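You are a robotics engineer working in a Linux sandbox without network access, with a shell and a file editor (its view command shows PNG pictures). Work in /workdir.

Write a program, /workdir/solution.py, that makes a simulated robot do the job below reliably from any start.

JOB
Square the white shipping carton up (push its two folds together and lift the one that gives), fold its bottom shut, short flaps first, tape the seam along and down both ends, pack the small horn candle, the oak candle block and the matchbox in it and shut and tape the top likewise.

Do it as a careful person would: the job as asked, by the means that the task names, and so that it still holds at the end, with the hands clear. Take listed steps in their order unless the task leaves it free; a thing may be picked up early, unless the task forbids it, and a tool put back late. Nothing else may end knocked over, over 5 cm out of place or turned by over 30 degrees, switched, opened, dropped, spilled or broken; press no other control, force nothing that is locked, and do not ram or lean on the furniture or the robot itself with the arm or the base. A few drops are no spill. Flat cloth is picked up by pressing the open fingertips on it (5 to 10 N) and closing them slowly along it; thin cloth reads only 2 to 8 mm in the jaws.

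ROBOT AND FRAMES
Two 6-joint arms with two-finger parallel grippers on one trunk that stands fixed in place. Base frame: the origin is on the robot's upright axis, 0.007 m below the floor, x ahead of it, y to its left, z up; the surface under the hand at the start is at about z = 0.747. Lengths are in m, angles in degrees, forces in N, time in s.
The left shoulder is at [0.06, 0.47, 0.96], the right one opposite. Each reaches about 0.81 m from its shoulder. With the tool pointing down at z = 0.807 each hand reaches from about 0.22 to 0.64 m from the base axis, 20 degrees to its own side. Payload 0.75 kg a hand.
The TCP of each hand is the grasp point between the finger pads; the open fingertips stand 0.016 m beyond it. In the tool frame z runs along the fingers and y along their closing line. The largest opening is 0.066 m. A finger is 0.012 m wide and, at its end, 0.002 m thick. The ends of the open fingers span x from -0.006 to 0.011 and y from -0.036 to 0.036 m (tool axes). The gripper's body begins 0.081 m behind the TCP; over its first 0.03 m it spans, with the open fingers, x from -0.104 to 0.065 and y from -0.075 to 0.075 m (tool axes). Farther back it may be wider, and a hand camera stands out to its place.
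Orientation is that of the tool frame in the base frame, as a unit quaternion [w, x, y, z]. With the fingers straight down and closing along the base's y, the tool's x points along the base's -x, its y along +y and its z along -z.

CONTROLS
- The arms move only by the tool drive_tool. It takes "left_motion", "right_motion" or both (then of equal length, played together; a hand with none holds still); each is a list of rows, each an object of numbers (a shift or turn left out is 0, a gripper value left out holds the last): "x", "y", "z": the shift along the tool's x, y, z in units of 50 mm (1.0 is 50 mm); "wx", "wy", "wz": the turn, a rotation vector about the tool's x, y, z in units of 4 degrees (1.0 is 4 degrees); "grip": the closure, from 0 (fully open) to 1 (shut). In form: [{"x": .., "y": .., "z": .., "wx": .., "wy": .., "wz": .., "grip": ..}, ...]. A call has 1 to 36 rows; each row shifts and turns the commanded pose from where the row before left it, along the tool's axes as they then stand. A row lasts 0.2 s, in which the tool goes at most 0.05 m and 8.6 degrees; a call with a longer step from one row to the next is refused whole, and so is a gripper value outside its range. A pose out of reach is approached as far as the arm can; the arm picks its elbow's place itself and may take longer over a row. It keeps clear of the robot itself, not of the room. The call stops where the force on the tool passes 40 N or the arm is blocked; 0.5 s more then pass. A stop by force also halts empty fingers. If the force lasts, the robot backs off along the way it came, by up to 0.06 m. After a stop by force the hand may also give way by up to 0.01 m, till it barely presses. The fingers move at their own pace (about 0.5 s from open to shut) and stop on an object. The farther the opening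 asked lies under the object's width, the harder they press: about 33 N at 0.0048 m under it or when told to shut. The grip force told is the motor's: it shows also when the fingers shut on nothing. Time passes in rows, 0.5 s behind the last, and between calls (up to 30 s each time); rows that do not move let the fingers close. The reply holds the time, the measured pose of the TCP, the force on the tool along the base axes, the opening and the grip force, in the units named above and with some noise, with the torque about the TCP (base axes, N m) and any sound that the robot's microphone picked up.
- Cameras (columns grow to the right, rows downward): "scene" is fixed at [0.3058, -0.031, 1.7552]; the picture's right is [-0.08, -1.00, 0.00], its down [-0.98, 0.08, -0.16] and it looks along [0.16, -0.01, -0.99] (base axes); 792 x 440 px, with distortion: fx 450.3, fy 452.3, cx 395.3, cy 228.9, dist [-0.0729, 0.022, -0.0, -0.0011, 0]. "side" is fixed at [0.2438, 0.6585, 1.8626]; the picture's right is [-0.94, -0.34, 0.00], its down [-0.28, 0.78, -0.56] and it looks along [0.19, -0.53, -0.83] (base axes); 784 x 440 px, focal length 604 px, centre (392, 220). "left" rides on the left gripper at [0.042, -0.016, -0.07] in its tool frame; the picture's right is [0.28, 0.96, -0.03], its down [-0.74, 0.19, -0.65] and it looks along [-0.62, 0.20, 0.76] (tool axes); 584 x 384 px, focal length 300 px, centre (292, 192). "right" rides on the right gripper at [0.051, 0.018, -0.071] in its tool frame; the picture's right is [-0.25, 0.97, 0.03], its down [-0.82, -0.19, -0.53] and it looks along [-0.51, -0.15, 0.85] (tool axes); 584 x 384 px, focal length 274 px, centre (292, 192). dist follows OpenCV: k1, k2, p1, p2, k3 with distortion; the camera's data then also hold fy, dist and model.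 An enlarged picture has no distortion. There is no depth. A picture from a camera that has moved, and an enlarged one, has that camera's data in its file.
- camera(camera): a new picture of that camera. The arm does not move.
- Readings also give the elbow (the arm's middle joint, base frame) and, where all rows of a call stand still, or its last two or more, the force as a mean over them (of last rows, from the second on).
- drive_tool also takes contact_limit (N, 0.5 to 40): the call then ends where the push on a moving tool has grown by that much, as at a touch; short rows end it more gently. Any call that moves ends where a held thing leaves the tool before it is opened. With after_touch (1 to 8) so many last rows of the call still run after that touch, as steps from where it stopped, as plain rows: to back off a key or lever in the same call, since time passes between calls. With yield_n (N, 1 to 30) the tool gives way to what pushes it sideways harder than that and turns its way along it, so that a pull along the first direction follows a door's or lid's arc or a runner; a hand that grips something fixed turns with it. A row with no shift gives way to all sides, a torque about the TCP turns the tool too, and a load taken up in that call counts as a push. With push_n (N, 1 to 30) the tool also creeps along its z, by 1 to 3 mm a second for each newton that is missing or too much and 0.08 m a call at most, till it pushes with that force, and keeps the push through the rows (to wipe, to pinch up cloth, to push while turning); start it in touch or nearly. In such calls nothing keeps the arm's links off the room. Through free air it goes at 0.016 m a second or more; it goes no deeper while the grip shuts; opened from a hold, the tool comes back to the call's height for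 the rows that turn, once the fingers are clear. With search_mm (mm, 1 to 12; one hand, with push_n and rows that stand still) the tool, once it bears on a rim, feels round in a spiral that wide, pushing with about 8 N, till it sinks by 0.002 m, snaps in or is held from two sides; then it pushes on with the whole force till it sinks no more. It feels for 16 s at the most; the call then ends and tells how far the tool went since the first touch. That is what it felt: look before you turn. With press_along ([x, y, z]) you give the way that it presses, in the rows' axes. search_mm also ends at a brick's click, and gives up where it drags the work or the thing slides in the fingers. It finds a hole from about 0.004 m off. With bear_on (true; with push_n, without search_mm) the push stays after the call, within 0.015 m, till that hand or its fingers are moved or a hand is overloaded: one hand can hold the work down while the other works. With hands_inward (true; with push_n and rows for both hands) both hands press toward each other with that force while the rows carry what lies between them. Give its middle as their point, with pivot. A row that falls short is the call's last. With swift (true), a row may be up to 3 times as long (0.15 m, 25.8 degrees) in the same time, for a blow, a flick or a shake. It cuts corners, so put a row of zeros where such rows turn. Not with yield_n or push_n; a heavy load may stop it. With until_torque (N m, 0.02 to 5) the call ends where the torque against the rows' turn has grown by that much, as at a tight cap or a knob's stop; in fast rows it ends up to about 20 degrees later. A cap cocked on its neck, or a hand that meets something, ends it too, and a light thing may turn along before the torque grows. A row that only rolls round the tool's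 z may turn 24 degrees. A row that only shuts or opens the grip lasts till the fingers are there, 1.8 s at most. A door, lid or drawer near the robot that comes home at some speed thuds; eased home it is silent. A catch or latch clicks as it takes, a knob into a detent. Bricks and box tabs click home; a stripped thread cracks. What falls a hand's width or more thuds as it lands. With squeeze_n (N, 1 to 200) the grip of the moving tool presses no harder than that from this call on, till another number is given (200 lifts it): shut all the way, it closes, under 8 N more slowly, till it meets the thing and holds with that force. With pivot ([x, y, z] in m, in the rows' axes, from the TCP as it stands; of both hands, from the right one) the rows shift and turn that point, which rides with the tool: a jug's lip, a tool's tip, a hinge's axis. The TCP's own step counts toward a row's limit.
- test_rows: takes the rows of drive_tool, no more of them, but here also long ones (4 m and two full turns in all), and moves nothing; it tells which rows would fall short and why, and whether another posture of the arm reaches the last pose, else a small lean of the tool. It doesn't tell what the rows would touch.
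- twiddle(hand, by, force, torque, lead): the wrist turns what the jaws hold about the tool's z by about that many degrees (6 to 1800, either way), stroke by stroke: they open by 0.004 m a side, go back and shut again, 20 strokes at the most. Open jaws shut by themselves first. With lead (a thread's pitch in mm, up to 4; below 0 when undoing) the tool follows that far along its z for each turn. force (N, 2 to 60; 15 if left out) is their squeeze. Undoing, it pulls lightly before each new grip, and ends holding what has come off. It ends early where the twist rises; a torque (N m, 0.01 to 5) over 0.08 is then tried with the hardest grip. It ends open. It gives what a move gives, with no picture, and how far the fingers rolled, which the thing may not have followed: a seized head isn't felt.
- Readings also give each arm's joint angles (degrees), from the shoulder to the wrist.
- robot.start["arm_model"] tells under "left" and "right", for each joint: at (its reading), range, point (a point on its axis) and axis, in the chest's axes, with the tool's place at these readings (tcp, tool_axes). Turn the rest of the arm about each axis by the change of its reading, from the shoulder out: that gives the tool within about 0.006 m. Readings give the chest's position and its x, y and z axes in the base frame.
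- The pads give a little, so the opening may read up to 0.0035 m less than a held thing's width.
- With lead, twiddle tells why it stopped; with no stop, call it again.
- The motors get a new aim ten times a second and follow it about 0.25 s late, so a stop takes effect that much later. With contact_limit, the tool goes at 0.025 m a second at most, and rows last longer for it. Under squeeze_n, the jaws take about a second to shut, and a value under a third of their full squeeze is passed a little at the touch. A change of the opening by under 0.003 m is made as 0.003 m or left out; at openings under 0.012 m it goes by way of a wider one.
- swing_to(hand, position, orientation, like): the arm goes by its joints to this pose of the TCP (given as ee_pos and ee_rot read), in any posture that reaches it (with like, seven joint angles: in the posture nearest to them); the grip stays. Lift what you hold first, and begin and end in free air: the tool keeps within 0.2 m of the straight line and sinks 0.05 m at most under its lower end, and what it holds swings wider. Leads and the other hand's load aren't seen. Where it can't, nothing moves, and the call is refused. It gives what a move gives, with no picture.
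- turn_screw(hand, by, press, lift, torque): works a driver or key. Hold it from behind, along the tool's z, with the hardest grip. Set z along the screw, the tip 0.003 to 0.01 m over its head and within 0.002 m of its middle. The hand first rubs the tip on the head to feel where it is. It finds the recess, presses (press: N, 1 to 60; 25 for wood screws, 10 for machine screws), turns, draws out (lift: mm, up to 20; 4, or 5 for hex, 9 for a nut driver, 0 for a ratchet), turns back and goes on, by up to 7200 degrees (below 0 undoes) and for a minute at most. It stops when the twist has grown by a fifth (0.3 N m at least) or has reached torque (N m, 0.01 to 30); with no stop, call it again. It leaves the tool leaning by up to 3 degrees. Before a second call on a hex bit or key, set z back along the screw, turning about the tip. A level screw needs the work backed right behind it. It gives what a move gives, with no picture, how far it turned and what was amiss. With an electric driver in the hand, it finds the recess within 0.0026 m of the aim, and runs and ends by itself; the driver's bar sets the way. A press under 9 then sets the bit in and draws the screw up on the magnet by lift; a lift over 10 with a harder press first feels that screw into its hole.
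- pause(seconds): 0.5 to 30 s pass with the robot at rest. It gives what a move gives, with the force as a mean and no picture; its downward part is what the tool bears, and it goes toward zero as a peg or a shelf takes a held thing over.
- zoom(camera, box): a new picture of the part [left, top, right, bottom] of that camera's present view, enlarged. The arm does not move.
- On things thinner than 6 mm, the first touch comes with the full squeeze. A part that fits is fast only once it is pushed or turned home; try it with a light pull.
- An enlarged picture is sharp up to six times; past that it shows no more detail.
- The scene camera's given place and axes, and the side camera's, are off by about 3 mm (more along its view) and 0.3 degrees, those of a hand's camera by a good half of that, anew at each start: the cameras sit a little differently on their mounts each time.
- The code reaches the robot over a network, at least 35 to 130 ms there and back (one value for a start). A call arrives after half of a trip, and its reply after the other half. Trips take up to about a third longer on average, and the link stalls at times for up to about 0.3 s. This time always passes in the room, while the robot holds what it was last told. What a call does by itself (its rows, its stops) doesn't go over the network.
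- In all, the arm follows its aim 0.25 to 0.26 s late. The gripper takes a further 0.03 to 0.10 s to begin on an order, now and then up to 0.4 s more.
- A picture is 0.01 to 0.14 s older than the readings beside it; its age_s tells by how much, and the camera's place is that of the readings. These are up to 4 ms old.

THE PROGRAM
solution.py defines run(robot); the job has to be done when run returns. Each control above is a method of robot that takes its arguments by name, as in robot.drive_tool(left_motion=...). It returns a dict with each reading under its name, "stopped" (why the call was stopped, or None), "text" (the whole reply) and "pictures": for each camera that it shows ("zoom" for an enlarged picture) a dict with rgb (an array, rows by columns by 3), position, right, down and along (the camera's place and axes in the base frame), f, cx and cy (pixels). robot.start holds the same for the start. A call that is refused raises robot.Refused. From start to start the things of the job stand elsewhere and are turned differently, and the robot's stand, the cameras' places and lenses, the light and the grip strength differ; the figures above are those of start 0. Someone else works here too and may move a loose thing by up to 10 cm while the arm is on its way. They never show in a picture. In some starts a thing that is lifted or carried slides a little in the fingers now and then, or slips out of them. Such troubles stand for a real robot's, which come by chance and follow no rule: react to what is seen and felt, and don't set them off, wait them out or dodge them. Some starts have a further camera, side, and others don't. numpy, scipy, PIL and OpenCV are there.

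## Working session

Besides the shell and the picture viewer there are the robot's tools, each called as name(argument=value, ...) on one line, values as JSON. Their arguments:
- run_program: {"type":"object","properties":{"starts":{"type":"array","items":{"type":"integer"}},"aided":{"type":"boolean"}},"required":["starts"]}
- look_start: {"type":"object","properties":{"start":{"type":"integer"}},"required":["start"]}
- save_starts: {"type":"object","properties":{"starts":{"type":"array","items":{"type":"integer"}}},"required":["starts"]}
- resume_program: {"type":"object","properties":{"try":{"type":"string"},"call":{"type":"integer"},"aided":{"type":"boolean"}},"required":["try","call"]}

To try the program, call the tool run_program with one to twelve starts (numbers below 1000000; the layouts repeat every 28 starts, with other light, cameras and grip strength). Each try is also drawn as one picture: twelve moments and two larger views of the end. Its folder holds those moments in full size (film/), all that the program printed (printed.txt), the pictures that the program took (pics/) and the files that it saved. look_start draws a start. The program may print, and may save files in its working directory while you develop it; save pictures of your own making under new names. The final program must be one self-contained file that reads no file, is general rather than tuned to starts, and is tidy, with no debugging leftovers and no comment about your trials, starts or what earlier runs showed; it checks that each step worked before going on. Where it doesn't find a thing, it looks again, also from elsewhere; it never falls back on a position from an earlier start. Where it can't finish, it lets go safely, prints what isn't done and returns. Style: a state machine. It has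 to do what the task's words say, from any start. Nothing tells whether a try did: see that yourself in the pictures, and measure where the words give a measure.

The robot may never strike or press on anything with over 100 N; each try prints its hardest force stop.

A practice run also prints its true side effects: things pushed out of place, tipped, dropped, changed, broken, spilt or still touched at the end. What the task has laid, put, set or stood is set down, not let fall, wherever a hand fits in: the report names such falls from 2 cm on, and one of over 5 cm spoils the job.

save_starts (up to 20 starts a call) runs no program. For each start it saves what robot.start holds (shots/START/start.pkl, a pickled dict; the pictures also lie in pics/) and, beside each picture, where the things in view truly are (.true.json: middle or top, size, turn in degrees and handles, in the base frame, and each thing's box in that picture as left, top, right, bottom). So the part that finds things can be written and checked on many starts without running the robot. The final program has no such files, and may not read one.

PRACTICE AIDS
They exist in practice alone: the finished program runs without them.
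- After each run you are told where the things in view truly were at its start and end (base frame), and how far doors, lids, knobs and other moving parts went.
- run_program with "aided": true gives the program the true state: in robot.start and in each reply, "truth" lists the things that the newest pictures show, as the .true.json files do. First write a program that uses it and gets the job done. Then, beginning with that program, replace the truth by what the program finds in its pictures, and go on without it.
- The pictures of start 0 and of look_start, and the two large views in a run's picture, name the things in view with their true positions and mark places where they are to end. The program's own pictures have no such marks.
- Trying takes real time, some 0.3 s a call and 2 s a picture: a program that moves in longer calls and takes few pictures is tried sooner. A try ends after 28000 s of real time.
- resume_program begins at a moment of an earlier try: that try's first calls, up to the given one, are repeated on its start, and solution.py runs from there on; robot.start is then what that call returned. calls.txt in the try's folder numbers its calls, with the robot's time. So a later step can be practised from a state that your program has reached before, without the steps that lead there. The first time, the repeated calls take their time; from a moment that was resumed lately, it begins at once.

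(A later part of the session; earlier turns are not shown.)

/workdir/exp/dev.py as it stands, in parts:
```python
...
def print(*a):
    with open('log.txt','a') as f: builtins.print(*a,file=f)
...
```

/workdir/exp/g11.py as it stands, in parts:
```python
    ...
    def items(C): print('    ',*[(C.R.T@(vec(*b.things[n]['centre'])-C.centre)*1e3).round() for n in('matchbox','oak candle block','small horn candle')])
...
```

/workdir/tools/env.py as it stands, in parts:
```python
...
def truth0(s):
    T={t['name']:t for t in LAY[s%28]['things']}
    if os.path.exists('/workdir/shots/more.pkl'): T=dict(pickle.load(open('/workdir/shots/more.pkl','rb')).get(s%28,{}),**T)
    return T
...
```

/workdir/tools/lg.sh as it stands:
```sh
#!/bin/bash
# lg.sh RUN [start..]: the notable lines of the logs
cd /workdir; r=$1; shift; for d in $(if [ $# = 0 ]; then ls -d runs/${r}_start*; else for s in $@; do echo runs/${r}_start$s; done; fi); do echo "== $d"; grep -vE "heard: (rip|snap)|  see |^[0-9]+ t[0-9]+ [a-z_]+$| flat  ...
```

```bash
cd /workdir && cat src/10_motion.py; sed -n 1,117p src/00_head.py | grep -nE "^def |^class |^[A-Z]" ; cat exp/dev2.py | cut -c1-250
```

```text
# ---------------------------------------------------------------- the arms

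UPPER_ARM, FOREARM, HAND_LENGTH, ELBOW_CRANK = 0.3059, 0.3, 0.1997, np.radians(11.25)
TRUNK_LEAN = 0.5
JOINT_LIMITS = np.radians([[-170, 170], [-100, 67], [22, 174], [-170, 170], [-101, 122], [-171, 171]])
EASY_RANGE = np.radians([[-165, 165], [-95, 64], [38, 170], [-165, 165], [-98, 119], [-166, 166]])
STIFFNESS = vec(82, 230, 280, 60, 120, 33)                     # N m per radian
SAG = np.radians([0, 0.15, 0.19, 0.8, 0.45, 1.0])              # per N m of the arm's weight
DEAD_BAND = np.radians([0.23, 0.03, 0.24, 0.12, 0.07, 0.26])   # what friction holds back
LOAD_BAND = np.radians([0, 0.092, 0.05, 0.04, 0.04, 0.1])      # and per N m on the joint
OPEN = 0.066
TIP = vec(0.004, 0, 0.016)
# How far the joints' zeros, the shoulder's place and lean and the hand camera's place may be off.
ARM_ERRORS = np.r_[np.radians([0.8, 0.8, 0.8, 3, 1.2, 2.5]), [0.003] * 3, np.radians([0.3, 0.3]), [0.002] * 3]
# Which of an arm's balls belong together.
FINGER_PARTS = [slice(14, 24), slice(24, 34)]
ARM_PARTS = [slice(0, 7), slice(7, 14), slice(34, 48), slice(48, 53), slice(53, 58)]

# A pose of the TCP, with the jaws' opening and the force to press with at the point `at`.
Way = namedtuple('Way', 'p R opening force at', defaults=(None, ZERO, TIP))


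def placed(point, R, opening=None, force=ZERO, at=TIP):
    """The way point that brings the point `at` of the tool to `point`."""
    return Way(point - R @ at, R, opening, force, at)


def swung(way, pivot, axis, degrees, step=ZERO):
    Q = turn(axis, degrees)
    return way._replace(p=pivot + Q @ (way.p - pivot) + step, R=Q @ way.R)


def backed(way, distance, step=ZERO):
    """The way point drawn back along the fingers, pressing on nothing."""
    return way._replace(p=way.p - way.R[:, 2] * distance + step, force=ZERO)


def ease(q):
    """How many degrees the joints stay from their limits, from a stretched elbow and from a straight wrist."""
    return float(np.degrees(min(np.minimum(q - EASY_RANGE[:, 0], EASY_RANGE[:, 1] - q).min(), abs(q[4]) - 0.17)))


def rot_y(a):
    c, s = np.cos(a), np.sin(a)
    return np.array([[c, 0, s], [0, 1, 0], [-s, 0, c]])


def rot_z(a):
    c, s = np.cos(a), np.sin(a)
    return np.array([[c, -s, 0], [s, c, 0], [0, 0, 1]])


@lru_cache(maxsize=64)
def hand_balls(opening):
    """Balls (x, y, z, radius in the tool frame) that fill the gripper."""
    finger = [(5, 1, 12, 5), (4, 4, 1, 8), (-4, 7, -14, 9), (8, 7, -14, 9), (-12, 10, -30, 11), (9, 10, -30, 11),
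              (-19, 12, -45, 12), (15, 12, -45, 12), (-12, 14, -62, 12), (8, 14, -62, 12)]
    balls = [(x, side * (y + 500 * opening), z, r) for side in (-1, 1) for x, y, z, r in finger]
    balls += [(x, y, -85, 15) for x in (-12, 4) for y in (-63, -42, 42, 63)]
    balls += [(x, y, -85, 15) for x in (-22, 15) for y in (-20, 0, 20)]
    balls += [(x, y, z, 18) for x, z in ((-78, -118), (-97, -110)) for y in (-11, 11)]
    balls += [(-55, 0, -120, 15), (53, -16, -80, 14), (53, 16, -80, 14), (-10, 0, -115, 32), (0, 0, -155, 36),
              (0, 0, -200, 40)]
    return np.array(balls) / 1000


class Arm:
    """Kinematics of one arm, as its motors read it and as the cameras find it."""

    def __init__(self, name):
        self.name = name
        self.sign = -1 if name == 'left' else 1
        self.shoulder = vec(0.06, -0.47 * self.sign, 0.96)
        self.error = np.zeros(len(ARM_ERRORS))
        self.bias = np.zeros(6)
        self.direction = np.zeros(6)
        self.grip = None    # the thing that it carries, in the tool frame
        self.busy = False   # it must stay where it is
        self.read = self.q = self.command = self.way = None
        self.width = self.squeeze = 0.0
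        self.force = self.torque = ZERO

    @property
    def error(self):
        return self._error

    @error.setter
    def error(self, values):
        self._error = values
        self.offsets, self.shift, lean, self.eye_error = np.split(values, [6, 9, 11])
        self.lean = exp_rot(np.r_[lean, 0]) @ turn(Y, TRUNK_LEAN)

    def chain(self, q):
        """TCP, tool axes, joint points and joint axes of the ideal arm."""
        s = self.sign
        base = rot_z(s * q[0])
        elbow = self.shoulder + base @ rot_y(q[1] + ELBOW_CRANK)[:, 2] * UPPER_ARM
        fore = base @ rot_y(q[1] + q[2])
        wrist = elbow + fore[:, 2] * FOREARM
        rolled = fore @ rot_z(s * q[3])
        R = rolled @ rot_y(q[4]) @ rot_z(s * q[5])
        points = np.array([self.shoulder, self.shoulder, elbow, wrist, wrist, wrist])
        axes = np.array([Z * s, base[:, 1], base[:, 1], fore[:, 2] * s, rolled[:, 1], R[:, 2] * s])
        return wrist + R[:, 2] * HAND_LENGTH, R, points, axes

    def true_pose(self, q):
        p, R = self.chain(q + self.offsets)[:2]
        return self.shoulder + self.shift + self.lean @ (p - self.shoulder), self.lean @ R

    def pose(self):
        return self.true_pose(self.read)

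    def point(self, at=TIP):
        p, R = self.pose()
        return p + R @ at

    def postures(self, way):
        """The joint readings that give a true pose: with the wrist bent down, and with it bent up."""
        s = self.sign
        R = self.lean.T @ way.R
        w = self.lean.T @ (way.p - self.shoulder - self.shift) - R[:, 2] * HAND_LENGTH
        d = norm(w)
        if not 0.1 < d < UPPER_ARM + FOREARM:
            return []
        waist = np.arctan2(w[1], w[0])
        lift = (np.arctan2(np.hypot(w[0], w[1]), w[2]) - ELBOW_CRANK
                - np.arccos((UPPER_ARM ** 2 + d * d - FOREARM ** 2) / (2 * UPPER_ARM * d)))
        bend = np.pi + ELBOW_CRANK - np.arccos(
            (UPPER_ARM ** 2 + FOREARM ** 2 - d * d) / (2 * UPPER_ARM * FOREARM))
        M = (rot_z(waist) @ rot_y(lift + bend)).T @ R
        pitch = np.arccos(np.clip(M[2, 2], -1, 1))
        both = [vec(s * waist, lift, bend, s * np.arctan2(k * M[1, 2], k * M[0, 2]), k * pitch,
                    s * np.arctan2(k * M[2, 1], -k * M[2, 0])) - self.offsets for k in (1, -1)]
        return [q for q in both if np.all(q > JOINT_LIMITS[:, 0]) and np.all(q < JOINT_LIMITS[:, 1])]

    def solve(self, way, near):
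        return min(self.postures(way), key=lambda q: abs(q[3] - near[3]), default=None)

    def plan(self, ways):
        """The ease of a run of way points and its postures, with the wrist bent down where that is easy."""
        plans = [(-90, [])]
        for q in self.postures(ways[0]):
            path = [q]
            for way in ways[1:]:
                q = self.solve(way, q)
                if q is None:
                    break
                path.append(q)
            else:
                whirl = np.degrees(np.abs(np.diff(path, axis=0)[:, 3::2]).max(initial=0))
                plans.append((min(*map(ease, path), 65 - whirl), path))
        return max(plans, key=lambda plan: min(plan[0], 6))

    def balls(self, q, opening=None):
        """Balls that fill the arm, and last what it holds, in the base frame."""
        p, R, points, _ = self.chain(q + self.offsets)
        local = hand_balls(self.width if opening is None else opening)
        if self.grip is not None:
            local = np.vstack([local, self.grip.balls])
        t = np.linspace(0, 0.85, 7)[:, None]
        links = points[2] + np.vstack([(points[0] - points[2]) * t[::-1], (points[3] - points[2]) * t])
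        centres = (np.vstack([links, p + local[:, :3] @ R.T]) - self.shoulder) @ self.lean.T
        return np.c_[centres + self.shoulder + self.shift, np.r_[np.full(14, 0.04), local[:, 3]]]

    def give(self, q, force, at):
        """How far the soft joints lag behind their command under weight and force."""
        p, R, points, axes = self.chain(q)

        def torque(point, f):
            return np.sum(axes * np.cross(point - points, f), axis=1)

        elbow, wrist = points[2], points[3]
        weight = (torque(self.shoulder * 0.35 + elbow * 0.65, -7.85 * Z) * vec(1, 1, 0, 0, 0, 0)
                  + torque(elbow * 0.4 + wrist * 0.6, -6.87 * Z) * vec(1, 1, 1, 0, 0, 0)
                  + torque(wrist + R @ vec(-0.01, 0, 0.085), -7.85 * Z))
        outer = torque(p + R @ at, -force)
        if self.grip is not None:
            outer += torque(p + R @ self.grip.at(self.grip.balance), -Z * self.grip.weight)
        friction = (DEAD_BAND + LOAD_BAND * np.abs(weight + outer)) * self.direction
        return SAG * weight + outer / STIFFNESS - friction

    def aim(self, q, force, at):
        """The pose to command so that the joints come to rest at q."""
        self.direction = np.clip(self.direction + (q - self.q) / np.radians(0.12), -1, 1)
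        self.q = q
        return self.chain(q - self.give(q, force, at) - self.bias)[:2]

    def take(self, reply):
        self.read = np.radians(np.delete(reply[self.name + '_joint angles'], 2))
        w, x, y, z = reply[self.name + '_ee_rot']
        self.read_pose = vec(*reply[self.name + '_ee_pos']), Rotation.from_quat([x, y, z, w]).as_matrix()
        p, R, points, axes = self.chain(self.read)
        jacobian = np.cross(axes, p - points).T
        self.read = self.read + jacobian.T @ np.linalg.solve(
            jacobian @ jacobian.T + 0.01 * np.eye(3), self.read_pose[0] - p)
        self.width = reply[self.name + '_width']
        self.squeeze = reply[self.name + '_gripper_force']
        self.force = vec(*reply[self.name + '_ft_force'])
        self.torque = vec(*reply[self.name + '_ft_torque'])

    def stand(self):
        """Plan on from where the arm really is."""
        self.q = self.read
        self.way = Way(*self.pose())

    def shifted(self, step=ZERO, opening=None, force=ZERO):
        return Way(self.way.p + step, self.way.R, opening, force, self.way.at)
13:X, Y, Z = np.eye(3)
14:ZERO = np.zeros(3)
17:class Trouble(Exception):
23:def vec(*values):
27:def norm(v):
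31:def unit(v):
35:def cos(degrees):
39:def sin(degrees):
43:def cross(a, b):
47:def heading(degrees):
51:def bearing(v):
55:def wrap(degrees, period=360):
59:def exp_rot(v):
63:def log_rot(R):
67:def turn(axis, degrees):
71:def angle_between(R1, R2):
75:def frame(z, x=None, y=None):
83:def leaning(toward, lean):
88:def level(v):
92:Box = namedtuple('Box', 'centre R half')
95:def box_distance(points, boxes):
103:def shadowed(points, rays, boxes):
112:def ball_gap(a, b):
116:def box_gap(balls, boxes):

import pickle, json, builtins, glob, copy, time, os, io, traceback
from scipy.optimize import least_squares
np.set_printoptions(precision=4, suppress=True, linewidth=220)
def log(*a):
    with open('log.txt','a') as f: builtins.print(*a,file=f)
class _P(pickle.Pickler):
    def persistent_id(s,o):
        if isinstance(o,type) and globals().get(o.__name__) is o: return o.__name__
        if isinstance(o,Rec): return 'ROBOT'
class _U(pickle.Unpickler):
    def persistent_load(s,n): return globals().get(n)
def dump(o,name):
    with open(name,'ab') as f: _P(f).dump(o)
def loadall(name):
    o=[]
    with open(name,'rb') as f:
        while 1:
            try: o.append(_U(f).load())
            except EOFError: return o
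def unpack(r):
    return dict(r,pictures={n:dict(p,rgb=cv2.imdecode(p['rgb'],1)) for n,p in r['pictures'].items()})
class Rec:
    """records every call; keeps the newest truth"""
    def __init__(s,robot):
        s.robot=robot; s.start=robot.start; s.Refused=robot.Refused; s.truth={}; s.clock=0; s.n=0; s.note('start',{},robot.start)
    def note(s,name,kw,r):
        s.clock=r.get('clock',s.clock)
        for t in r.get('truth') or []: s.truth[t['name'].replace('white shipping carton','').strip() or 'c']=dict(t,at=s.n)
        if name in('drive_tool','swing_to'): s.moved=s.n
        if r.get('stopped') and 'contact_limit' not in kw: log('STOPPED',s.n,s.clock,r['stopped'][:130])
        ex=[l for l in r['text'].split('\n') if l.strip() and not l.startswith(('left_','right_','chest','clock','stop','taken')) and 'joints allow' not in l and 'cx and cy' not in l]
        if ex and name!='start': log('  !',s.n,' | '.join(ex)[:200])
        if not isinstance(s.robot,Replay):
            dump((name,{k:v for k,v in kw.items() if 'motion' not in k},dict(r,pictures={n:dict(p,rgb=cv2.imencode('.png',np.asarray(p['rgb']),[16,1])[1]) for n,p in (r.get('pictures') or {}).items()})),'rec.pkl')
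    def __getattr__(s,name):
        if name=='moved': return 0
        if name.startswith('__'): raise AttributeError(name)
        def call(**kw):
            r=getattr(s.robot,name)(**kw); s.n+=1; s.note(name,kw,r); return r
        return call
class Replay:
    replay=True
    class Refused(Exception): pass
    def __init__(s,folder,at=1): s.L=loadall(folder+'/rec.pkl'); s.start=unpack(s.L[0][2]); s.i=at
    def __getattr__(s,name):
        def call(**kw):
            n,_,r=s.L[s.i]; assert n==name,(s.i,n,name); s.i+=1; return unpack(r)
        return call
WN=['front','right','back','left']
def truecarton(rec,guess):
    T={n:t for n,t in rec.truth.items() if t['at']>rec.moved}
    names=['c','right wall','back wall','left wall']+[f'{w} {e} flap' for e in('bottom','top') for w in WN]
    if sum(n in T for n in names)<3: return None
    folds=guess.folds.copy(); th=guess.corner
    for i,n in enumerate(names):
        if n in T and i>3: folds.flat[i-4]=T[n]['now']
        elif n in T and i: th=180-T[n]['now'] if i==2 else T[n]['now']
    mk=lambda x: Carton(guess.centre+x[:3],exp_rot(x[3:])@guess.R,th,folds)
    def res(x):
        C=mk(x); B=C.boxes; return np.concatenate([B[i].centre-T[n]['centre'] for i,n in enumerate(names) if n in T]+[C.flap((i-4)%4,(i-4)//4).hinge-T[n]['pivot'] for i,n in enumerate(names) if n in T and i>3]+[x[3:]*1e-4])
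    return mk(least_squares(res,np.zeros(6)).x)
def cs(C): return f"{(C.centre*1e3).round().astype(int)} y{bearing(C.R[:,0]):.0f} th{C.corner:.0f} {C.folds.round().astype(int).ravel()}"

def _gs(s): return dict(s.__dict__,rgb=cv2.imencode('.png',s.rgb,[16,1])[1],free=cv2.imencode('.png',s.free.astype(np.uint8))[1])
def _ss(s,d):
    s.__dict__.update(d); s.rgb=cv2.imdecode(s.rgb,1); s.free=cv2.imdecode(s.free,0).astype(np.float32)
View.__getstate__=_gs; View.__setstate__=_ss
TN={Horn:'small horn candle',Block:'oak candle block',Matchbox:'matchbox',Gun:'red tape gun'}
def truething(kind,t):
    G=vec(*t['centre']); y=t['yaw']
    if kind is Horn: k=t['size'][2]/.125; return Horn(G+(heading(y)*-.019+heading(y-90)*.020-Z*.014)*k,turn(Z,y-90),k)
    if kind is Gun: return Gun(G-heading(y)*.042+heading(y-90)*.017-Z*.029,turn(Z,y))
    return kind(G-Z*t['size'][2]/2,turn(Z,y),t['size'][1]*1e3/kind.breadth)
def tdiff(a,t,off=ZERO): return f"{((a.centre-t.centre-off)@t.R*1e3).round(1)} y{wrap(bearing(a.R[:,0])-bearing(t.R[:,0]),a.symmetry):.1f} k{a.size/t.size:.3f}"
```

```bash
cd /workdir && tools/lg.sh 051 117 121; cat tools/tapelog.py tools/calls.py tools/track.py tools/tapeview.py
```

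```text
== runs/051_start117
137 t245   tight 0 [-0.015]
283 t511  gun seen [-1 -1  4] roller [-2 -5  3] [[-3, 1, -2], [-1, -1, -2]]
298 t534   probe w 0.022 21 [[-3, 1, -1], [-1, -2, -2]] d[-1 -1  0] r[0 0 0] c0 f[0 0 0 0]
316 t576   probe w 0.0259 21 [[-4, -9, 4], [-4, 12, -9]] d[-7 13  0] r[0 0 0] c0 f[0 0 0 0]
455 t798   close Block [435 452 743] 0 [4.5 0.4 1.8] y-0.4 k0.994
473 t829   close Matchbox [561 453 743] 1 [ 5.1 -1.1  1.4] y-0.2 k0.988
562 t990   close Gun [ 376 -568  741] -43 [ 3.7 -0.9  0.3] y-1.2 k1.000
575 t1012  gun seen [-3 -1  2] roller [-3 -3  0] [[-3, 1, -2], [0, -1, -2]]
591 t1036   probe w 0.022 21 [[-1, 0, -2], [1, -1, -2]] d[ 0 -1  0] r[0 0 0] c0 f[0 0 0 0]
607 t1068   probe w 0.0248 21 [[-1, -9, 5], [0, 8, -8]] d[-6 10  0] r[ 0  0 -1] c0 f[0 0 0 0]
625 t1106 END
0:take_stock 58:clear 71:clear 82:clear 95:clear 107:clear 107:align 121:align 137:align 137:open_up 158:stand_up 183:square 207:fold_short 226:fold_long 265:tape 332:turn_over 362:flare 388:flare 435:flare 435:pack 452:pack 470:pack 487:pack 494:fold_short 514:fold_long 557:tape 623:finish 
== runs/051_start121
62 t99   close Horn [366  84 733] -5 [-2.5 -2.3  0.9] y0.6 k0.976
245 t429  gun seen [2 0 0] roller [ 2  1 -7] [[-1, 0, -1], [0, 1, -1]]
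261 t453   probe w 0.0218 23 [[-2, 1, -1], [0, -1, 0]] d[-1 -1  0] r[0 0 0] c0 f[0 0 0 0]
277 t485   probe w 0.023 23 [[-3, -2, 3], [-2, 7, -5]] d[-1  4  0] r[0 0 2] c0 f[0 0 0 0]
STOPPED 280 500.1 stopped in row 36 (right hand): the held thing left the tool; the commanded pose is now the measured one
282 t502 TROUBLE stopped in row 36 (right hand): the held thing left the tool; the commanded pose is now the measured one ['put_back', 'put', 'reach', 'travel', 'sweep', 'follow', 'play']
302 t521   refind Gun [ 427 -388  734] -49 [0.5 0.6 1.4] y-0.1 k1.000
317 t551  gun seen [2 1 2] roller [ 2  0 -1] [[-2, 0, -2], [0, -1, -1]]
333 t575   probe w 0.0218 23 [[-1, 0, -1], [1, -2, -1]] d[-1 -5  0] r[0 0 0] c0 f[0 0 0 0]
349 t606   probe w 0.0218 23 [[-3, 2, -1], [-1, 0, -1]] d[ 5 -4  0] r[0 0 3] c0 f[0 0 0 0]
473 t802   close Horn [476 558 734] -2 [-3.1 -1.5  1.8] y0.8 k0.992
STOPPED 506 856.2 stopped in row 11 (left hand): the held thing left the tool; the commanded pose is now the measured one
  ! 506 heard: thud
508 t858 TROUBLE stopped in row 11 (left hand): the held thing left the tool; the commanded pose is now the measured one ['reach', 'travel', 'sweep', 'follow', 'play']
537 t890 TROUBLE the candle block is not to be seen ['find', 'find']
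566 t926 TROUBLE the candle block is not to be seen ['find', 'find']
595 t960 TROUBLE the candle block is not to be seen ['find', 'find']
595 t960 END
0:take_stock 59:clear 72:clear 85:clear 98:clear 98:align 98:open_up 120:stand_up 146:square 169:fold_short 188:fold_long 226:tape 282:recover 302:tape 365:turn_over 396:flare 422:flare 468:flare 468:pack 490:pack 508:recover 537:recover 566:recover 
exec(open('/workdir/tools/env.py').read())
for run in sys.argv[1:]:
    L=loadall(f'/workdir/runs/{run}/rec.pkl')
    for views,g0,g,(p,R),t,off,C in loadall(f'/workdir/runs/{run}/guns.pkl'):
        arm=[a for a,_,_ in views[0].postures][1]; u=C.lengthwise(X); F=np.array([u,cross(Z,u),Z]); print(run,'w',arm.width)
        for i in range(t['at']+1,min(len(L),t['at']+36)):
            if L[i][0]!='drive_tool': continue
            p0=arm.read.copy(); arm.take(L[i][2])
            if np.abs(p0-arm.read).max()<.003: continue
            r=F@(arm.point(g.at(Gun.roller+Z*29))-C.lid)
            print(i,(r*1e3).round().astype(int),arm.width,'F',(F@arm.force).round(),'T',(F@arm.torque).round(2),[l for l in L[i][2]['text'].split('\n') if 'heard' in l])
            if r[2]>.09 and r[0]<0: break
exec(open('/workdir/tools/env.py').read())
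L=loadall(glob.glob(f'/workdir/runs/{sys.argv[1]}/rec.pkl')[0])
for i in range(int(sys.argv[2]),int(sys.argv[3])+1):
    n,k,r=L[i]
    if n in('drive_tool','swing_to') or (n=='pause' and k['seconds']>1): print(i,n[:2],r['clock'],*[f"{h[0]}{(vec(*r[h+'_ee_pos'])*1e3).round().astype(int)} F{vec(*r[h+'_ft_force']).round().astype(int)} w{r[h+'_width']*1e3:.1f}" for h in (sys.argv[4:] or('left','right'))],(r['stopped'] or '')[:50])
exec(open('/workdir/tools/env.py').read())
L=loadall(f'/workdir/runs/{sys.argv[1]}/rec.pkl'); last=None; lo,hi=(int(a) for a in (sys.argv[3:5] or (0,9999)))
for i,(n,k,r) in enumerate(L):
    T=sorted([t for t in r.get('truth') or [] if sys.argv[2] in t['name']],key=lambda t:t['centre'][2])
    if T and lo<=i<=hi:
        t=T[0]; c=vec(*t['centre'])
        if last is None or norm((c-last)[:2])>.004: print(seen if last is not None else '','->',i,r['clock'] if 'clock' in r else '',c,t.get('yaw'),t.get('tilt')); last=c
        seen=i
exec(open('/workdir/tools/env.py').read())
def faces(views,C):
    u=C.lengthwise(X); a=cross(Z,u); out=[]
    for O,e1,n,r in ((C.lid-u*.114,Z,-u,(-.1,0)),(C.lid+Z*.002,u,Z,(-.114,.114)),(C.lid+u*.114,-Z,u,(0,.1))):
        m=O+e1*np.mean(r); sc=lambda v:unit(v.place()-m)@n*v.shows(m[None,None])[0,0]
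        v=max(views,key=sc); im=rect(v,O,e1,a,r,(-.05,.05),.0007,False)
        cv2.putText(im,f'{sc(v):.2f}',(2,12),0,.4,(255,0,0)); out.append(im)
    return np.hstack(out)
ims=[]
for run in sys.argv[1:]:
    S=loadall(f'/workdir/runs/{run}/sights.pkl')
    for i,(st,k,views,g,T,f,tb) in enumerate(S):
        if k=='see' and (T or f).folds[f.upper].min()>80:
            vs=views+(S[i+1][2] if i+1<len(S) and S[i+1][1]=='glance' else []); ims.append(faces(vs,T or f)); cv2.putText(ims[-1],run+' '+st,(200,12),0,.4,(255,0,0))
mont(ims,2)
```

```bash
cd /workdir && python3 tools/calls.py 051_start117 286 322; echo; python3 tools/calls.py 051_start121 333 352; python3 tools/tapelog.py 051_start117 | head -24
```

```text
289 dr 515.8 l[386 -46 971] F[2 0 4] w65.9 r[ 540 -200 1163] F[-13  -4 -11] w22.0 
290 dr 516.6 l[384 -48 967] F[ 2 -2  3] w65.9 r[ 540 -200 1163] F[-14  -4 -11] w22.0 
291 dr 518.2 l[379 -48 930] F[-2  1 24] w64.4 r[ 540 -200 1163] F[-14  -4 -10] w22.0 
292 dr 522.4 l[379 -48 930] F[-2  4 24] w64.4 r[ 629 -275  946] F[3 0 0] w22.0 
293 dr 525.8 l[379 -48 930] F[-3  5 24] w64.8 r[ 630 -278  995] F[-18   0  -5] w22.3 
294 dr 529.1 l[379 -49 930] F[-2  3 24] w64.8 r[ 521 -176 1120] F[14  5  1] w22.0 
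295 dr 529.9 l[379 -49 930] F[-2  2 23] w64.8 r[ 520 -178 1118] F[14  8  0] w22.0 
296 dr 534.3 l[379 -49 930] F[-3  3 23] w64.8 r[ 462 -127 1123] F[  1   1 -10] w22.0 
299 dr 536.1 l[360 -27 971] F[  8 -10  -1] w65.9 r[ 462 -127 1123] F[  0   0 -11] w22.0 
300 dr 538.9 l[ 440  -16 1031] F[-14  10  -1] w29.9 r[ 462 -127 1123] F[  1   0 -10] w22.0 
301 dr 541.6 l[444 -17 945] F[ 4 -4 20] w29.9 r[ 462 -127 1123] F[  1   1 -11] w22.0 
302 dr 544.3 l[444 -17 945] F[ 6 -4 20] w29.9 r[ 414 -169 1123] F[9 6 0] w22.0 
303 sw 545.5 l[444 -17 945] F[ 6 -5 19] w29.9 r[ 397 -159 1121] F[ 8  8 -1] w22.0 
304 dr 548.5 l[444 -18 945] F[ 6 -4 19] w29.9 r[ 423 -101 1126] F[ -7  -9 -10] w22.0 
305 dr 549.5 l[444 -18 945] F[ 6 -5 20] w29.9 r[ 426 -104 1118] F[0 1 0] w22.0 
306 dr 550.3 l[444 -18 945] F[ 7 -4 20] w29.9 r[ 427 -102 1118] F[-7 -8 -9] w22.0 
307 dr 551.0 l[444 -18 945] F[ 7 -4 19] w29.9 r[ 426 -101 1123] F[-6 -9 -9] w22.0 
308 dr 557.4 l[444 -18 945] F[ 2 -2 19] w29.9 r[ 312    3 1124] F[  0  -3 -10] w22.0 
309 dr 561.1 l[444 -18 945] F[ 2 -2 19] w29.9 r[ 177  120 1008] F[  4 -19  -4] w22.0 
310 dr 562.1 l[444 -18 945] F[ 3 -1 20] w29.9 r[ 177  120 1007] F[-1 -3 -2] w22.0 
311 dr 562.9 l[444 -18 945] F[ 1 -2 19] w29.9 r[ 178  119 1002] F[-5 22 -6] w22.0 
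312 dr 566.3 l[444 -18 945] F[ 2 -2 19] w29.9 r[179 120 954] F[  3 -18  -1] w24.8 
313 dr 571.3 l[444 -18 945] F[ 1 -2 18] w29.9 r[176 121 955] F[  2 -18  -3] w25.2 
314 dr 576.3 l[444 -18 945] F[ 2 -2 20] w29.9 r[176 121 955] F[  2 -19  -2] w25.9 
317 dr 580.7 l[444 -18 945] F[ 2 -2 19] w29.9 r[ 245   59 1187] F[ 0 18  2] w25.9 
318 dr 582.9 l[ 454   20 1020] F[ 0  0 -6] w29.9 r[ 245   59 1187] F[-1 17  1] w25.9 
319 dr 590.7 l[ 454   20 1021] F[ 0  0 -6] w29.9 r[ 526 -444  953] F[12  4 -9] w23.8 
320 dr 593.7 l[ 454   20 1021] F[-1  0 -5] w29.9 r[ 380 -572  849] F[ 9  2 -8] w23.8 
321 dr 596.1 l[ 454   20 1021] F[-1  0 -6] w29.9 r[ 383 -570  768] F[-5  2  7] w23.8 
322 dr 597.1 l[ 454   20 1021] F[-2  0 -4] w29.9 r[ 383 -570  768] F[-5  2  7] w39.6 

334 dr 576.7 l[351 -39 974] F[  6 -10  -1] w65.9 r[ 465 -124 1112] F[  2   0 -10] w21.8 
335 dr 580.0 l[ 432  -24 1014] F[-16  12  -3] w30.1 r[ 465 -124 1112] F[ 1  1 -9] w21.8 
336 dr 582.6 l[433 -23 931] F[ 5 -5 22] w30.1 r[ 465 -124 1112] F[  2   1 -10] w21.8 
337 dr 585.4 l[433 -23 931] F[ 6 -4 21] w30.1 r[ 406 -160 1115] F[ 8  7 -1] w21.8 
338 sw 586.7 l[433 -23 931] F[ 4 -4 21] w30.1 r[ 393 -138 1119] F[-5 -8 -5] w21.8 
339 dr 589.2 l[433 -23 931] F[ 4 -4 21] w30.1 r[ 427  -91 1127] F[-8 -8 -9] w21.8 
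340 dr 590.2 l[433 -23 931] F[ 4 -5 20] w30.1 r[ 431  -94 1119] F[-1  0  0] w21.8 
341 dr 590.9 l[433 -23 931] F[ 4 -4 21] w30.1 r[ 432  -92 1119] F[-6 -9 -7] w21.8 
342 dr 591.7 l[433 -23 931] F[ 4 -4 21] w30.1 r[ 431  -89 1121] F[ 0 -3 -7] w21.8 
343 dr 598.0 l[433 -23 931] F[ 3 -4 21] w30.1 r[ 309   11 1120] F[  0  -3 -10] w21.8 
344 dr 601.6 l[433 -23 931] F[ 3 -3 20] w30.1 r[169 121 990] F[  4 -17  -3] w21.8 
345 dr 602.3 l[433 -23 931] F[ 4 -4 21] w30.1 r[169 121 993] F[-3 19 -8] w21.8 
346 dr 603.1 l[433 -23 931] F[ 5 -4 21] w30.1 r[172 120 992] F[-1  8 -5] w21.8 
347 dr 606.4 l[433 -23 931] F[ 5 -4 21] w30.1 r[169 121 939] F[  3 -16  -2] w21.8 
350 dr 610.7 l[433 -23 931] F[ 3 -4 20] w30.1 r[ 238   66 1181] F[ 0 14 -1] w21.8 
351 dr 612.9 l[ 452   15 1003] F[ 1 -2 -5] w30.1 r[ 238   66 1180] F[-1 15 -2] w21.8 
352 dr 618.9 l[ 451   15 1003] F[ 0 -1 -5] w30.1 r[ 296   18 1266] F[ 4 12 -1] w21.8 
051_start117 w 0.022
292 [140   0 -57] 0.022 F [2. 2. 0.] T [-0.13 -0.17  0.02] []
293 [141  -1  -8] 0.0223 F [-13. -12.  -5.] T [ 0.17 -0.14 -0.08] ['heard: rip']
294 [99  2 25] 0.022 F [ 7. 14.  1.] T [-0.07  0.12  0.11] []
295 [100  -1  24] 0.022 F [ 5. 15.  0.] T [-0.19  0.18  0.02] []
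296 [37 -1 23] 0.022 F [ -0.   1. -10.] T [ 0.19 -0.09 -0.01] ['heard: rip, rip, rip']
302 [52 -2 30] 0.022 F [ 2. 10.  0.] T [-0.08  0.16  0.04] []
304 [54 -4 29] 0.022 F [  0. -11. -10.] T [ 0.16  0.17 -0.01] []
305 [57 -5 22] 0.022 F [-1.  1.  0.] T [-0.14  0.23 -0.13] []
306 [55 -1 21] 0.022 F [  0. -10.  -9.] T [-0.11  0.15 -0.15] []
307 [55  1 26] 0.022 F [  1. -10.  -9.] T [-0.03  0.3  -0.04] []
308 [-101    0   23] 0.022 F [  2.  -3. -10.] T [0.02 0.3  0.11] ['heard: rip, rip, rip, rip']
309 [-141    0   -5] 0.022 F [ 16. -12.  -4.] T [-0.09  0.53  0.06] []
310 [-141    0   -6] 0.022 F [ 1. -3. -2.] T [-0.16  0.28 -0.11] []
311 [-139    0  -11] 0.022 F [-19.  13.  -6.] T [ 0.08  0.06 -0.06] ['heard: rip']
312 [-137    0  -59] 0.0248 F [ 14. -12.  -1.] T [0.18 0.28 0.18] []
313 [-140    1  -58] 0.0252 F [ 13. -13.  -3.] T [0.25 0.25 0.02] []
314 [-139    0  -58] 0.0259 F [ 14. -13.  -2.] T [0.14 0.35 0.07] []
317 [-118    0  110] 0.0259 F [-12.  13.   2.] T [ 0.14  0.15 -0.16] ['heard: snap']
051_start117 w 0.022
583 [138   0 -60] 0.022 F [-13. -11.  -0.] T [-0.16 -0.23 -0.09] []
584 [139   1 -57] 0.022 F [ 15.  14. -11.] T [-0.15 -0.13  0.09] []
585 [141  -1  -6] 0.0227 F [-14. -11.  -2.] T [ 0.17 -0.19 -0.11] ['heard: rip, snap, rip']
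586 [99  1 26] 0.022 F [ 7. 12. -4.] T [-0.04  0.12  0.12] []
```

```bash
cd /workdir && ls runs/051_start121 | grep -v state_; cat runs/051_start121/printed.txt | head; python3 tools/calls.py 051_start121 490 508 left; python3 tools/calls.py 051_start121 274 284 right; du -sh runs; df -h . | tail -1
```

```text
calls.txt
film
film.png
guns.pkl
log.txt
pics
printed.txt
rec.pkl
sights.pkl
solution.py
survey2.pkl
things.pkl
490 dr 833.4 l[351  -8 960] F[ 1 -1 -6] w49.6 
491 dr 839.2 l[467 689 846] F[2 0 3] w65.6 
494 dr 841.5 l[490 691 801] F[-6 -4  4] w65.6 
495 dr 842.2 l[490 690 799] F[1 1 4] w65.6 
496 dr 843.0 l[487 689 797] F[ 6  3 -2] w65.6 
497 dr 844.3 l[502 691 762] F[-6 -3  5] w65.6 
498 dr 845.7 l[504 691 761] F[-5 -4  4] w57.0 
499 dr 847.8 l[505 689 848] F[ 0  1 -5] w57.0 
500 dr 848.6 l[505 690 848] F[-1  0 -7] w57.0 
505 dr 852.6 l[505 690 848] F[-2  2 -7] w57.0 
506 dr 856.2 l[585 488 907] F[1 0 0] w20.8 stopped in row 11 (left hand): the held thing left
507 sw 857.0 l[586 488 907] F[-11  -2   0] w0.0 
508 sw 857.7 l[586 488 908] F[-10  -2   0] w0.0 
274 dr 481.6 r[174 123 994] F[  1 -10  -1] w21.8 
275 dr 484.9 r[179 124 940] F[  3 -18  -1] w23.0 
278 dr 489.2 r[ 244   67 1177] F[ 0  3 -9] w23.0 
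279 dr 491.4 r[ 244   67 1177] F[ 0  5 -8] w23.0 
280 dr 500.1 r[ 415 -415  866] F[2 2 1] w0.0 stopped in row 36 (right hand): the held thing lef
281 sw 500.8 r[ 415 -415  866] F[1 1 0] w0.0 
282 sw 501.6 r[ 416 -414  867] F[1 1 2] w0.0 
283 sw 502.6 r[ 416 -414  867] F[1 1 0] w0.0 
284 sw 503.3 r[ 416 -414  867] F[2 1 0] w0.0 
3.1G	runs
/dev/vda        252G  5.1G   77G   7% /
```

```bash
cd /workdir && cat src/30_vision.py
```

```text
# ---------------------------------------------------------------- seeing

# Turns log RGB into brightness and two colour channels. Colour counts more, as shadows leave it alone.
CONTRAST = np.array([[1 / 3, 1 / 3, 1 / 3], [1.3, -1.3, 0], [0.6, 0.6, -1.2]], np.float32)
LOGARITHM = np.log(np.arange(256, dtype=np.float32) + 14)


def sample(image, pixels, outside=0):
    flat = pixels.reshape(-1, pixels.shape[-2], 2).astype(np.float32)
    values = cv2.remap(image, flat, None, cv2.INTER_LINEAR, borderValue=outside)
    return values.reshape(pixels.shape[:-1] + image.shape[2:])


class Stand:
    """How a fixed camera truly sits."""

    def __init__(self):
        self.error = np.zeros(6)


class View:
    """A picture, with its camera's place and the parts that the arms hide."""

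    def __init__(self, picture, carrier, arms):
        self.carrier = carrier
        self.rgb = np.ascontiguousarray(picture['rgb'], np.uint8)
        self.focal = vec(picture['f'], picture.get('fy', picture['f']))
        self.middle = vec(picture['cx'], picture['cy']) - 0.5
        self.distortion = picture.get('dist')
        position = vec(*picture['position'])
        axes = frame(vec(*picture['along']), x=vec(*picture['right']))
        if isinstance(carrier, Arm):
            p, R = carrier.read_pose
            position, axes, self.q = R.T @ (position - p), R.T @ axes, carrier.read
        self.mount = position, axes
        self.postures = [(arm, arm.read, arm.width) for arm in arms]
        self.place()
        self.mask()

    def place(self):
        position, axes = self.mount
        if isinstance(self.carrier, Arm):
            p, R = self.carrier.true_pose(self.q)
            self.eye, self.axes = p + R @ (position + self.carrier.eye_error), R @ axes
        else:
            self.eye, self.axes = position + self.carrier.error[:3], exp_rot(self.carrier.error[3:]) @ axes
        return self.eye

    def project(self, points):
        local = (points - self.eye) @ self.axes
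        flat = local[..., :2] / np.maximum(local[..., 2:], 1e-3)
        if self.distortion is not None:
            k1, k2, p1, p2 = self.distortion[:4]
            square = np.minimum(np.sum(flat ** 2, axis=-1, keepdims=True), 2)
            flat = (flat * (1 + k1 * square + k2 * square ** 2 + 2 * (flat @ [p2, p1])[..., None])
                    + square * [p2, p1])
        return np.clip(flat * self.focal + self.middle, -2e4, 2e4)

    def mask(self):
        hidden = np.zeros(self.rgb.shape[:2], np.uint8)
        rim = np.array([d for d in itertools.product((-1, 0, 1), repeat=3) if any(d)], float)
        rim /= np.linalg.norm(rim, axis=1)[:, None]
        for arm, q, width in self.postures:
            balls = arm.balls(q, width)
            own = arm is self.carrier
            for part in FINGER_PARTS if own else FINGER_PARTS + ARM_PARTS:
                points = balls[part, None, :3] + rim * (balls[part, None, 3:] + (0.003 if own else 0.008))
                points = points[(points - self.eye) @ self.axes[:, 2] > 0.01]
                if len(points):
                    cv2.fillConvexPoly(hidden, cv2.convexHull(self.project(points).astype(np.int32)), 1)
        self.free = 1 - hidden.astype(np.float32)

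    def shows(self, points):
        return sample(self.free, self.project(points)) > 0.99

    @lru_cache(maxsize=28)
    def blurred(self, sigma):
        return cv2.GaussianBlur(cv2.transform(cv2.LUT(self.rgb, LOGARITHM), CONTRAST), (0, 0), sigma)

    def edges(self, shape, spread):
        """Looks for each visible stroke of a shape's outline, about `spread` metres to either side.

        Gives the strokes' indices, their normals, where their middles are seen and how clearly.
        """
        strokes = shape.outline(self.eye)
        pixels = self.project(strokes)
        chord = pixels[:, -1] - pixels[:, 0]
        length = np.linalg.norm(chord, axis=1)
        index = np.flatnonzero(shape.visible(strokes, self.eye) & self.shows(strokes).all(axis=1) & (length > 3))
        if not len(index):
            return index, np.zeros((0, 2)), np.zeros((0, 2)), np.zeros(0)
        pixels, normal = pixels[index], (chord[:, ::-1] * [1, -1])[index] / length[index, None]
        width = max(1.0, spread * self.focal[0] / norm(strokes[index].mean(axis=(0, 1)) - self.eye))
        blur = float(np.clip(2 ** np.round(np.log2(width / 5)), 0.7, 4))
        steps = np.arange(-np.ceil(4 * width / blur) - 4, np.ceil(4 * width / blur) + 5) * blur / 2
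        grid = pixels[:, :, None] + steps[:, None] * normal[:, None, None]
        profile = sample(self.blurred(blur), grid).mean(axis=1)
        free = sample(self.free, grid).min(axis=1) > 0.99
        change = profile[:, 6:] - profile[:, :-6]
        ink = np.broadcast_to(shape.ink, (len(strokes), 3))[index, None]
        size = np.linalg.norm(change, axis=2) * np.where(np.sum(change * ink, axis=2) < 0, 0.3, 1)
        before, here, after = size[:, :-2], size[:, 1:-1], size[:, 2:]
        peak = (here >= before) & (here > after) & free[:, :-8] & free[:, 8:]
        strength = peak * here ** 2 / (here ** 2 + 0.12 ** 2)
        offset = steps[4:-4] + blur / 4 * (after - before) / np.maximum(2 * here - before - after, 1e-6) * peak
        best = np.arange(len(index)), np.argmax(strength * np.exp(-0.5 * (offset / width) ** 2), axis=1)
        return index, normal, pixels.mean(axis=1) + offset[best][:, None] * normal, strength[best]


Fit = namedtuple('Fit', 'shape support count error')


def fit(views, build, sigma, spread):
    """Moves the shape build(x) onto the edges in the views; x has the prior spread `sigma`.

    Gives the shape, the share of its visible outline that is borne out, how many strokes
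    that outline has, and how unsure x remains.
    """
    sigma = np.array(sigma, float)
    x = np.zeros(len(sigma))

    def misfit(values):
        shape = build(values * sigma)
        return np.concatenate([
            np.sum((view.project(shape.outline(view.place())[index]).mean(axis=1) - seen) * normal, axis=1)
            for view, (index, normal, seen, _) in zip(views, found)])

    for reach in np.r_[np.geomspace(spread, 0.001, int(2.5 * np.log(spread / 0.001)) + 2), 0.001]:
        shape = build(x * sigma)
        scales = [view.focal[0] / norm(view.place() - shape.centre) for view in views]
        found = [view.edges(shape, reach) for view in views]
        strength = np.concatenate([f[3] for f in found])
        noise = np.concatenate([np.full(len(f[0]), np.hypot(0.4, 0.4 * reach * s)) for f, s in zip(found, scales)])
        residual = misfit(x) / noise
        jacobian = np.column_stack([(misfit(x + d * 0.01) / noise - residual) / 0.01 for d in np.eye(len(x))])
        step = np.zeros(len(x))
        for _ in range(6):
            weighted = jacobian.T * strength / (1 + (residual + jacobian @ step) ** 2) / 2
            information = weighted @ jacobian + np.eye(len(x))
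            step = -np.linalg.solve(information, weighted @ residual + x)
        x = x + step
    support = np.sum(strength / (1 + (residual + jacobian @ step) ** 4 / 30)) / max(len(strength), 1)
    return Fit(build(x * sigma), support, len(strength), np.sqrt(np.diag(np.linalg.inv(information))) * sigma)


def best_fit(fits):
    return max(fits, key=lambda found: found.support)


def calibrate(views, carton):
    """Finds the arms' and the cameras' errors from their views of the flat carton."""
    carriers = list(dict.fromkeys(view.carrier for view in views))
    priors = [ARM_ERRORS if isinstance(c, Arm) else np.repeat([0.004, 0.006], 3) for c in carriers]
    sigma = [vec(0.03, 0.03, 0.015, 6, 0.3)] + priors

    def build(x):
        place, *errors = np.split(x, np.cumsum([len(s) for s in sigma])[:-1])
        for carrier, error in zip(carriers, errors):
            carrier.error = error
        return Carton.lying(carton.centre + place[:3], bearing(carton.R[:, 0]) + place[3], carton.corner + place[4])

    return fit(views, build, np.concatenate(sigma), 0.03)


def fit_carton(views, carton, spread, loose=1.0, aloft=False):
    """Fits the carton's pose; `loose` tells how far its walls and flaps may have swung."""
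    folds = np.full((2, 4), 3.0)
    folds[carton.upper] = 10
    folds[carton.folds.min(axis=1) > 80] = 0.3
    rocking = vec(0.002, 1.5, 1.5) * (4 if aloft else 1)
    return fit(views, carton.nudged, np.r_[spread * 2, spread * 2, rocking, 8, 6 * loose, folds.ravel() * loose], spread)


# A plan of the table, in which things are searched for.
CELL = 0.003
PLAN = np.stack(np.meshgrid(np.arange(0.14, 0.8, CELL), np.arange(-0.85, 0.9, CELL), 0, indexing='ij'), -1)[:, :, 0]


def cells(points):
    """The columns and rows of points in the plan."""
    return ((points - PLAN[0, 0]) / CELL)[..., 1::-1]


def disc(radius):
    return cv2.getStructuringElement(cv2.MORPH_ELLIPSE, (2 * round(radius / CELL) + 1,) * 2)


def plan_pictures(views, height, blur=0.7):
    """What each view shows of a level plane, and where it shows it."""
    for view in views:
        pixels = view.project(PLAN + Z * height)
        yield sample(view.blurred(blur), pixels), (sample(view.free, pixels) > 0.99).astype(np.float32)


def find_flat(views, table):
    """The two ways in which the flat carton may lie on the whitest rectangle of its size."""
    total, weight = 0, 0.3
    for colours, shown in plan_pictures(views, table + 0.01):
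        white = colours @ Carton.ink
        if shown.sum() > 2000:
            low, high = np.percentile(white[shown > 0], [15, 93])
            total = total + shown * np.clip((white - low) / max(high - low, 0.3) - 0.55, -0.4, 0.4)
            weight = weight + shown
    white = (total / weight).astype(np.float32)
    offsets = np.stack(np.mgrid[-95:96, -95:96], -1) * CELL
    reachable = (PLAN[..., 0] > 0.28) & (PLAN[..., 0] < 0.62) & (np.abs(PLAN[..., 1]) < 0.45)
    found = []
    for yaw in range(-150, 30, 5):
        beyond = np.max(np.abs(offsets @ turn(Z, yaw)[:2, :2]) - [(LENGTH + WIDTH) / 2, HALF_WALL + FLAP], axis=2)
        inside, around = beyond < 0, (beyond > 0) & (beyond < 0.04)
        score = cv2.filter2D(white, -1, inside / inside.sum() - 0.8 * around / around.sum()) * reachable
        found.append((score.max(), yaw, PLAN.reshape(-1, 3)[score.argmax()]))
    _, yaw, centre = max(found, key=lambda f: f[0])
    return [Carton.lying(centre + Z * (table + FLAT_HEIGHT), yaw + k, FLAT_CORNER) for k in (0, 180)]


def fit_thing(views, thing, spread, lift=0.001):
    views = [view for view in views if view.shows(thing.balls[None, :, :3]).any()] or views[:1]
    return fit(views, thing.nudged, [spread * 2, spread * 2, lift, 15, thing.size_spread], spread)


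def refit(views, thing):
    """The best of the fits from the thing's pose and from those that look much like it."""
    return best_fit(fit_thing(views, thing.nudged([*thing.R[:, 0] * slide, turned, 0]), 0.004) for slide, turned in thing.look_alikes)


def match_scores(views, strokes, ink, table, yaws):
    """How well level strokes match the views at each yaw and each spot of the plan."""
    total, weight = 0, 1.0
    for colours, shown in plan_pictures(views, table + strokes[..., 2].mean()):
        inked = cv2.morphologyEx(colours @ ink.astype(np.float32), cv2.MORPH_CLOSE, disc(0.006))
        slope = np.stack(np.gradient(cv2.GaussianBlur(inked, (0, 0), 0.9)))
        shown = cv2.erode(shown, disc(0.009))
        total = total + slope * shown / (np.hypot(*slope) + 0.06)
        weight = weight + shown
    slopes = total / weight
    inward = np.cross(Z, strokes[:, -1] - strokes[:, 0])
    inward = np.repeat(inward / np.linalg.norm(inward, axis=1)[:, None], 5, axis=0)
    half = int(np.linalg.norm(strokes, axis=2).max() / CELL) + 2
    scores = []
    for yaw in yaws:
        Q = turn(Z, yaw)
        stencil = np.zeros((2 * half + 1, 2 * half + 1, 2), np.float32)
        spots = np.round(strokes.reshape(-1, 3) @ Q.T / CELL).astype(int) + half
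        np.add.at(stencil, (spots[:, 0], spots[:, 1]), (inward @ Q.T)[:, :2] / len(inward))
        scores.append(sum(cv2.filter2D(slopes[k], -1, stencil[..., k]) for k in (0, 1)))
    return np.array(scores, np.float32)


def blot_scores(views, balls, table, region, yaws):
    """How well a round body matches what is darker and redder than the wood, at each yaw and spot of the plan."""
    shades = [np.zeros(region.shape, np.float32)]
    for colours, shown in plan_pictures(views, table + balls[:, 2].mean()):
        if shown[region].sum() > 1000:
            brown = colours @ BROWN.astype(np.float32)
            shades.append(np.where(shown > 0, brown - np.median(brown[region & (shown > 0)]), np.float32(9)))
    shades = np.sort(shades, axis=0)
    shade = np.take_along_axis(shades, np.sum(shades < 9, axis=0)[None] // 2, axis=0)[0].clip(0, 0.4) * region
    offsets = np.stack(np.mgrid[-42:43, -42:43], -1).reshape(-1, 2) * CELL
    spine = CubicSpline(np.linspace(0, 1, len(balls)), balls)(np.linspace(0.1, 1, 30))
    scores = []
    for yaw in yaws:
        beyond = (cdist(offsets @ turn(Z, yaw)[:2, :2], spine[:, :2]) - spine[:, 3]).min(axis=1).reshape(85, 85)
        inside, around = beyond < 0, (beyond > 0.003) & (beyond < 0.02)
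        scores.append(cv2.filter2D(shade, -1, inside / inside.sum() - around / around.sum()))
    return np.array(scores)


def search(views, kind, table, region):
    """The best fit of a thing of this kind within a region of the plan."""
    model = kind(ZERO, np.eye(3))
    yaws = np.arange(0, kind.symmetry, 9)
    if kind is Horn:
        scores = blot_scores(views, model.balls, table, region, yaws)
    else:
        parts = model.parts(Z * 9000)
        scores = sum(match_scores(views, strokes / 1000, ink, table, yaws) for strokes, ink in parts if ink is parts[0][1])
    scores *= region
    found = []
    while len(found) < 60 and not any(f.support > kind.sure for f in found):
        best, *spot = np.unravel_index(scores.argmax(), scores.shape)
        centre = PLAN[tuple(spot)]
        rough = fit_thing(views, kind(centre + Z * table, turn(Z, yaws[best])), 0.006)
        found.append(refit(views, rough.shape) if rough.support > 0.3 else rough)
        distance = np.linalg.norm(PLAN - centre, axis=2)
        scores[:, distance < 0.04] *= 0.9
        scores[(np.abs(wrap(yaws - yaws[best], kind.symmetry)) < 46)[:, None, None] & (distance < 0.015)] = 0
    return best_fit(found)


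def plan_tints(views, height, wood, share):
    """How the colour of a level plane differs from the table's, which is seen in the region `wood`.

    Of the views of each spot, that one counts which has this share of them nearer to the table's colour.
    """
    pictures = list(zip(views, plan_pictures(views, height)))
    tints = []
    for view, (colours, shown) in pictures:
        samples = np.vstack([c[(s > 0) & wood] for v, (c, s) in pictures if v.carrier is view.carrier])
        if len(samples) > 200:
            tints.append(np.where(shown[..., None] > 0, colours[..., 1:] - np.median(samples[:, 1:], axis=0), 9))
    tints = np.array(tints)
    order = np.argsort(np.linalg.norm(tints, axis=3), axis=0)
    pick = np.take_along_axis(order, (np.sum(tints[..., 0] < 9, axis=0)[None] * share).astype(int), axis=0)
    return cv2.medianBlur(np.take_along_axis(tints, pick[..., None], axis=0)[0].astype(np.float32), 3)


def outlines(region, smallest):
    """The outlines of those patches of a region that a disc of this radius fits into."""
    opened = cv2.morphologyEx(region.astype(np.uint8), cv2.MORPH_OPEN, disc(smallest))
    return cv2.findContours(opened, cv2.RETR_EXTERNAL, cv2.CHAIN_APPROX_SIMPLE)[0]


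class Ground:
    """Where the table is bare, or will be once the loose things are gone, where it is plain, and where shirts lie."""

    def __init__(self, views, table, flat):
        beside = box_distance(PLAN.reshape(-1, 3) + Z * table, flat.boxes).reshape(PLAN.shape[:2])
        wood = (beside > 0.015) & (beside < 0.085)
        tint = plan_tints(views, table, wood, 0.34)
        self.plain = (cv2.morphologyEx(tint, cv2.MORPH_GRADIENT, disc(0.075)).max(axis=2) < 0.3) & (tint[..., 0] < 9)
        self.bare, cloth = np.zeros((2, *wood.shape), np.uint8)
        patches = outlines((np.linalg.norm(tint, axis=2) < 0.3) | (beside < 0.008), 0.006)
        cv2.drawContours(self.bare, [max(patches, key=cv2.contourArea)], 0, 1, cv2.FILLED)
        blue = plan_tints(views, table + 0.04, wood, 0.5) @ [0.3, -1]
        for patch in outlines(blue > 0.75 * np.percentile(blue, 99), 0.006):
            if cv2.contourArea(patch) * CELL ** 2 > 0.004:
                cv2.fillConvexPoly(cloth, cv2.convexHull(patch), 1)
        self.bare[cloth > 0] = 0
        heaps = PLAN[::5, ::5][cv2.erode(cloth, disc(0.006))[::5, ::5] > 0] + Z * (table + 0.025)
        self.heaps = np.c_[heaps, np.full(len(heaps), 0.02)]
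        self.room = None
        self.add([])

    def add(self, things):
        """Counts the places of these loose things as bare."""
        for thing in things:
            for ball in thing.balls:
                cv2.circle(self.bare, cells(ball[:3]).astype(int).tolist(), int((ball[3] + 0.012) / CELL), 1, cv2.FILLED)
        inside, outside = (cv2.distanceTransform(part, cv2.DIST_L2, 5) for part in (self.bare, 1 - self.bare))
        self.room = (inside - outside) * CELL

    def margin(self, points):
        """How far the points lie inside the bare part."""
        return sample(self.room, cells(points)[None], -0.1)[0]
```

```bash
cd /workdir && python3 tools/track.py 051_start121 "order"; python3 tools/track.py 051_start121 "oak"; python3 - <<'E'
exec(open('/workdir/tools/env.py').read())
for n,t in truth0(121).items():
    if 'flap' not in n and 'wall' not in n: print(n,np.round(t.get('centre',t.get('top')),3),t.get('size'),t.get('yaw'))
from collections import Counter
print(Counter(n for s in range(28) for n in truth0(s) if 'flap' not in n and 'wall' not in n))
E
```

```text
 -> 0 0.0 [0.477 0.131 0.751] -123.0 0
81 -> 82 137.1 [0.5   0.681 0.838] -91.0 0
505 -> 506 856.2 [0.501 0.548 0.76 ] -139.0 90
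white shipping carton [ 0.458 -0.079  0.733] [0.22, 0.101, 0.004] -102.0
small horn candle [0.353 0.104 0.745] [0.081, 0.04, 0.119] 84.0
white shipping carton inside [ 0.414 -0.07   0.81 ] [0.208, 0.138] -102.0
oak candle block [0.477 0.131 0.751] [0.057, 0.057, 0.038] -123.0
matchbox [0.627 0.124 0.743] [0.079, 0.051, 0.023] 179.0
folded blue t-shirt [0.447 0.321 0.742] [0.189, 0.229, 0.021] -95.0
red tape gun [ 0.433 -0.446  0.761] [0.307, 0.125, 0.058] -27.0
Counter({'small horn candle': 28, 'white shipping carton inside': 28, 'oak candle block': 28, 'matchbox': 28, 'white shipping carton': 27, 'folded blue t-shirt': 26, 'red tape gun': 22, 'blue t-shirt': 6, 'carton leaflet': 3})
```

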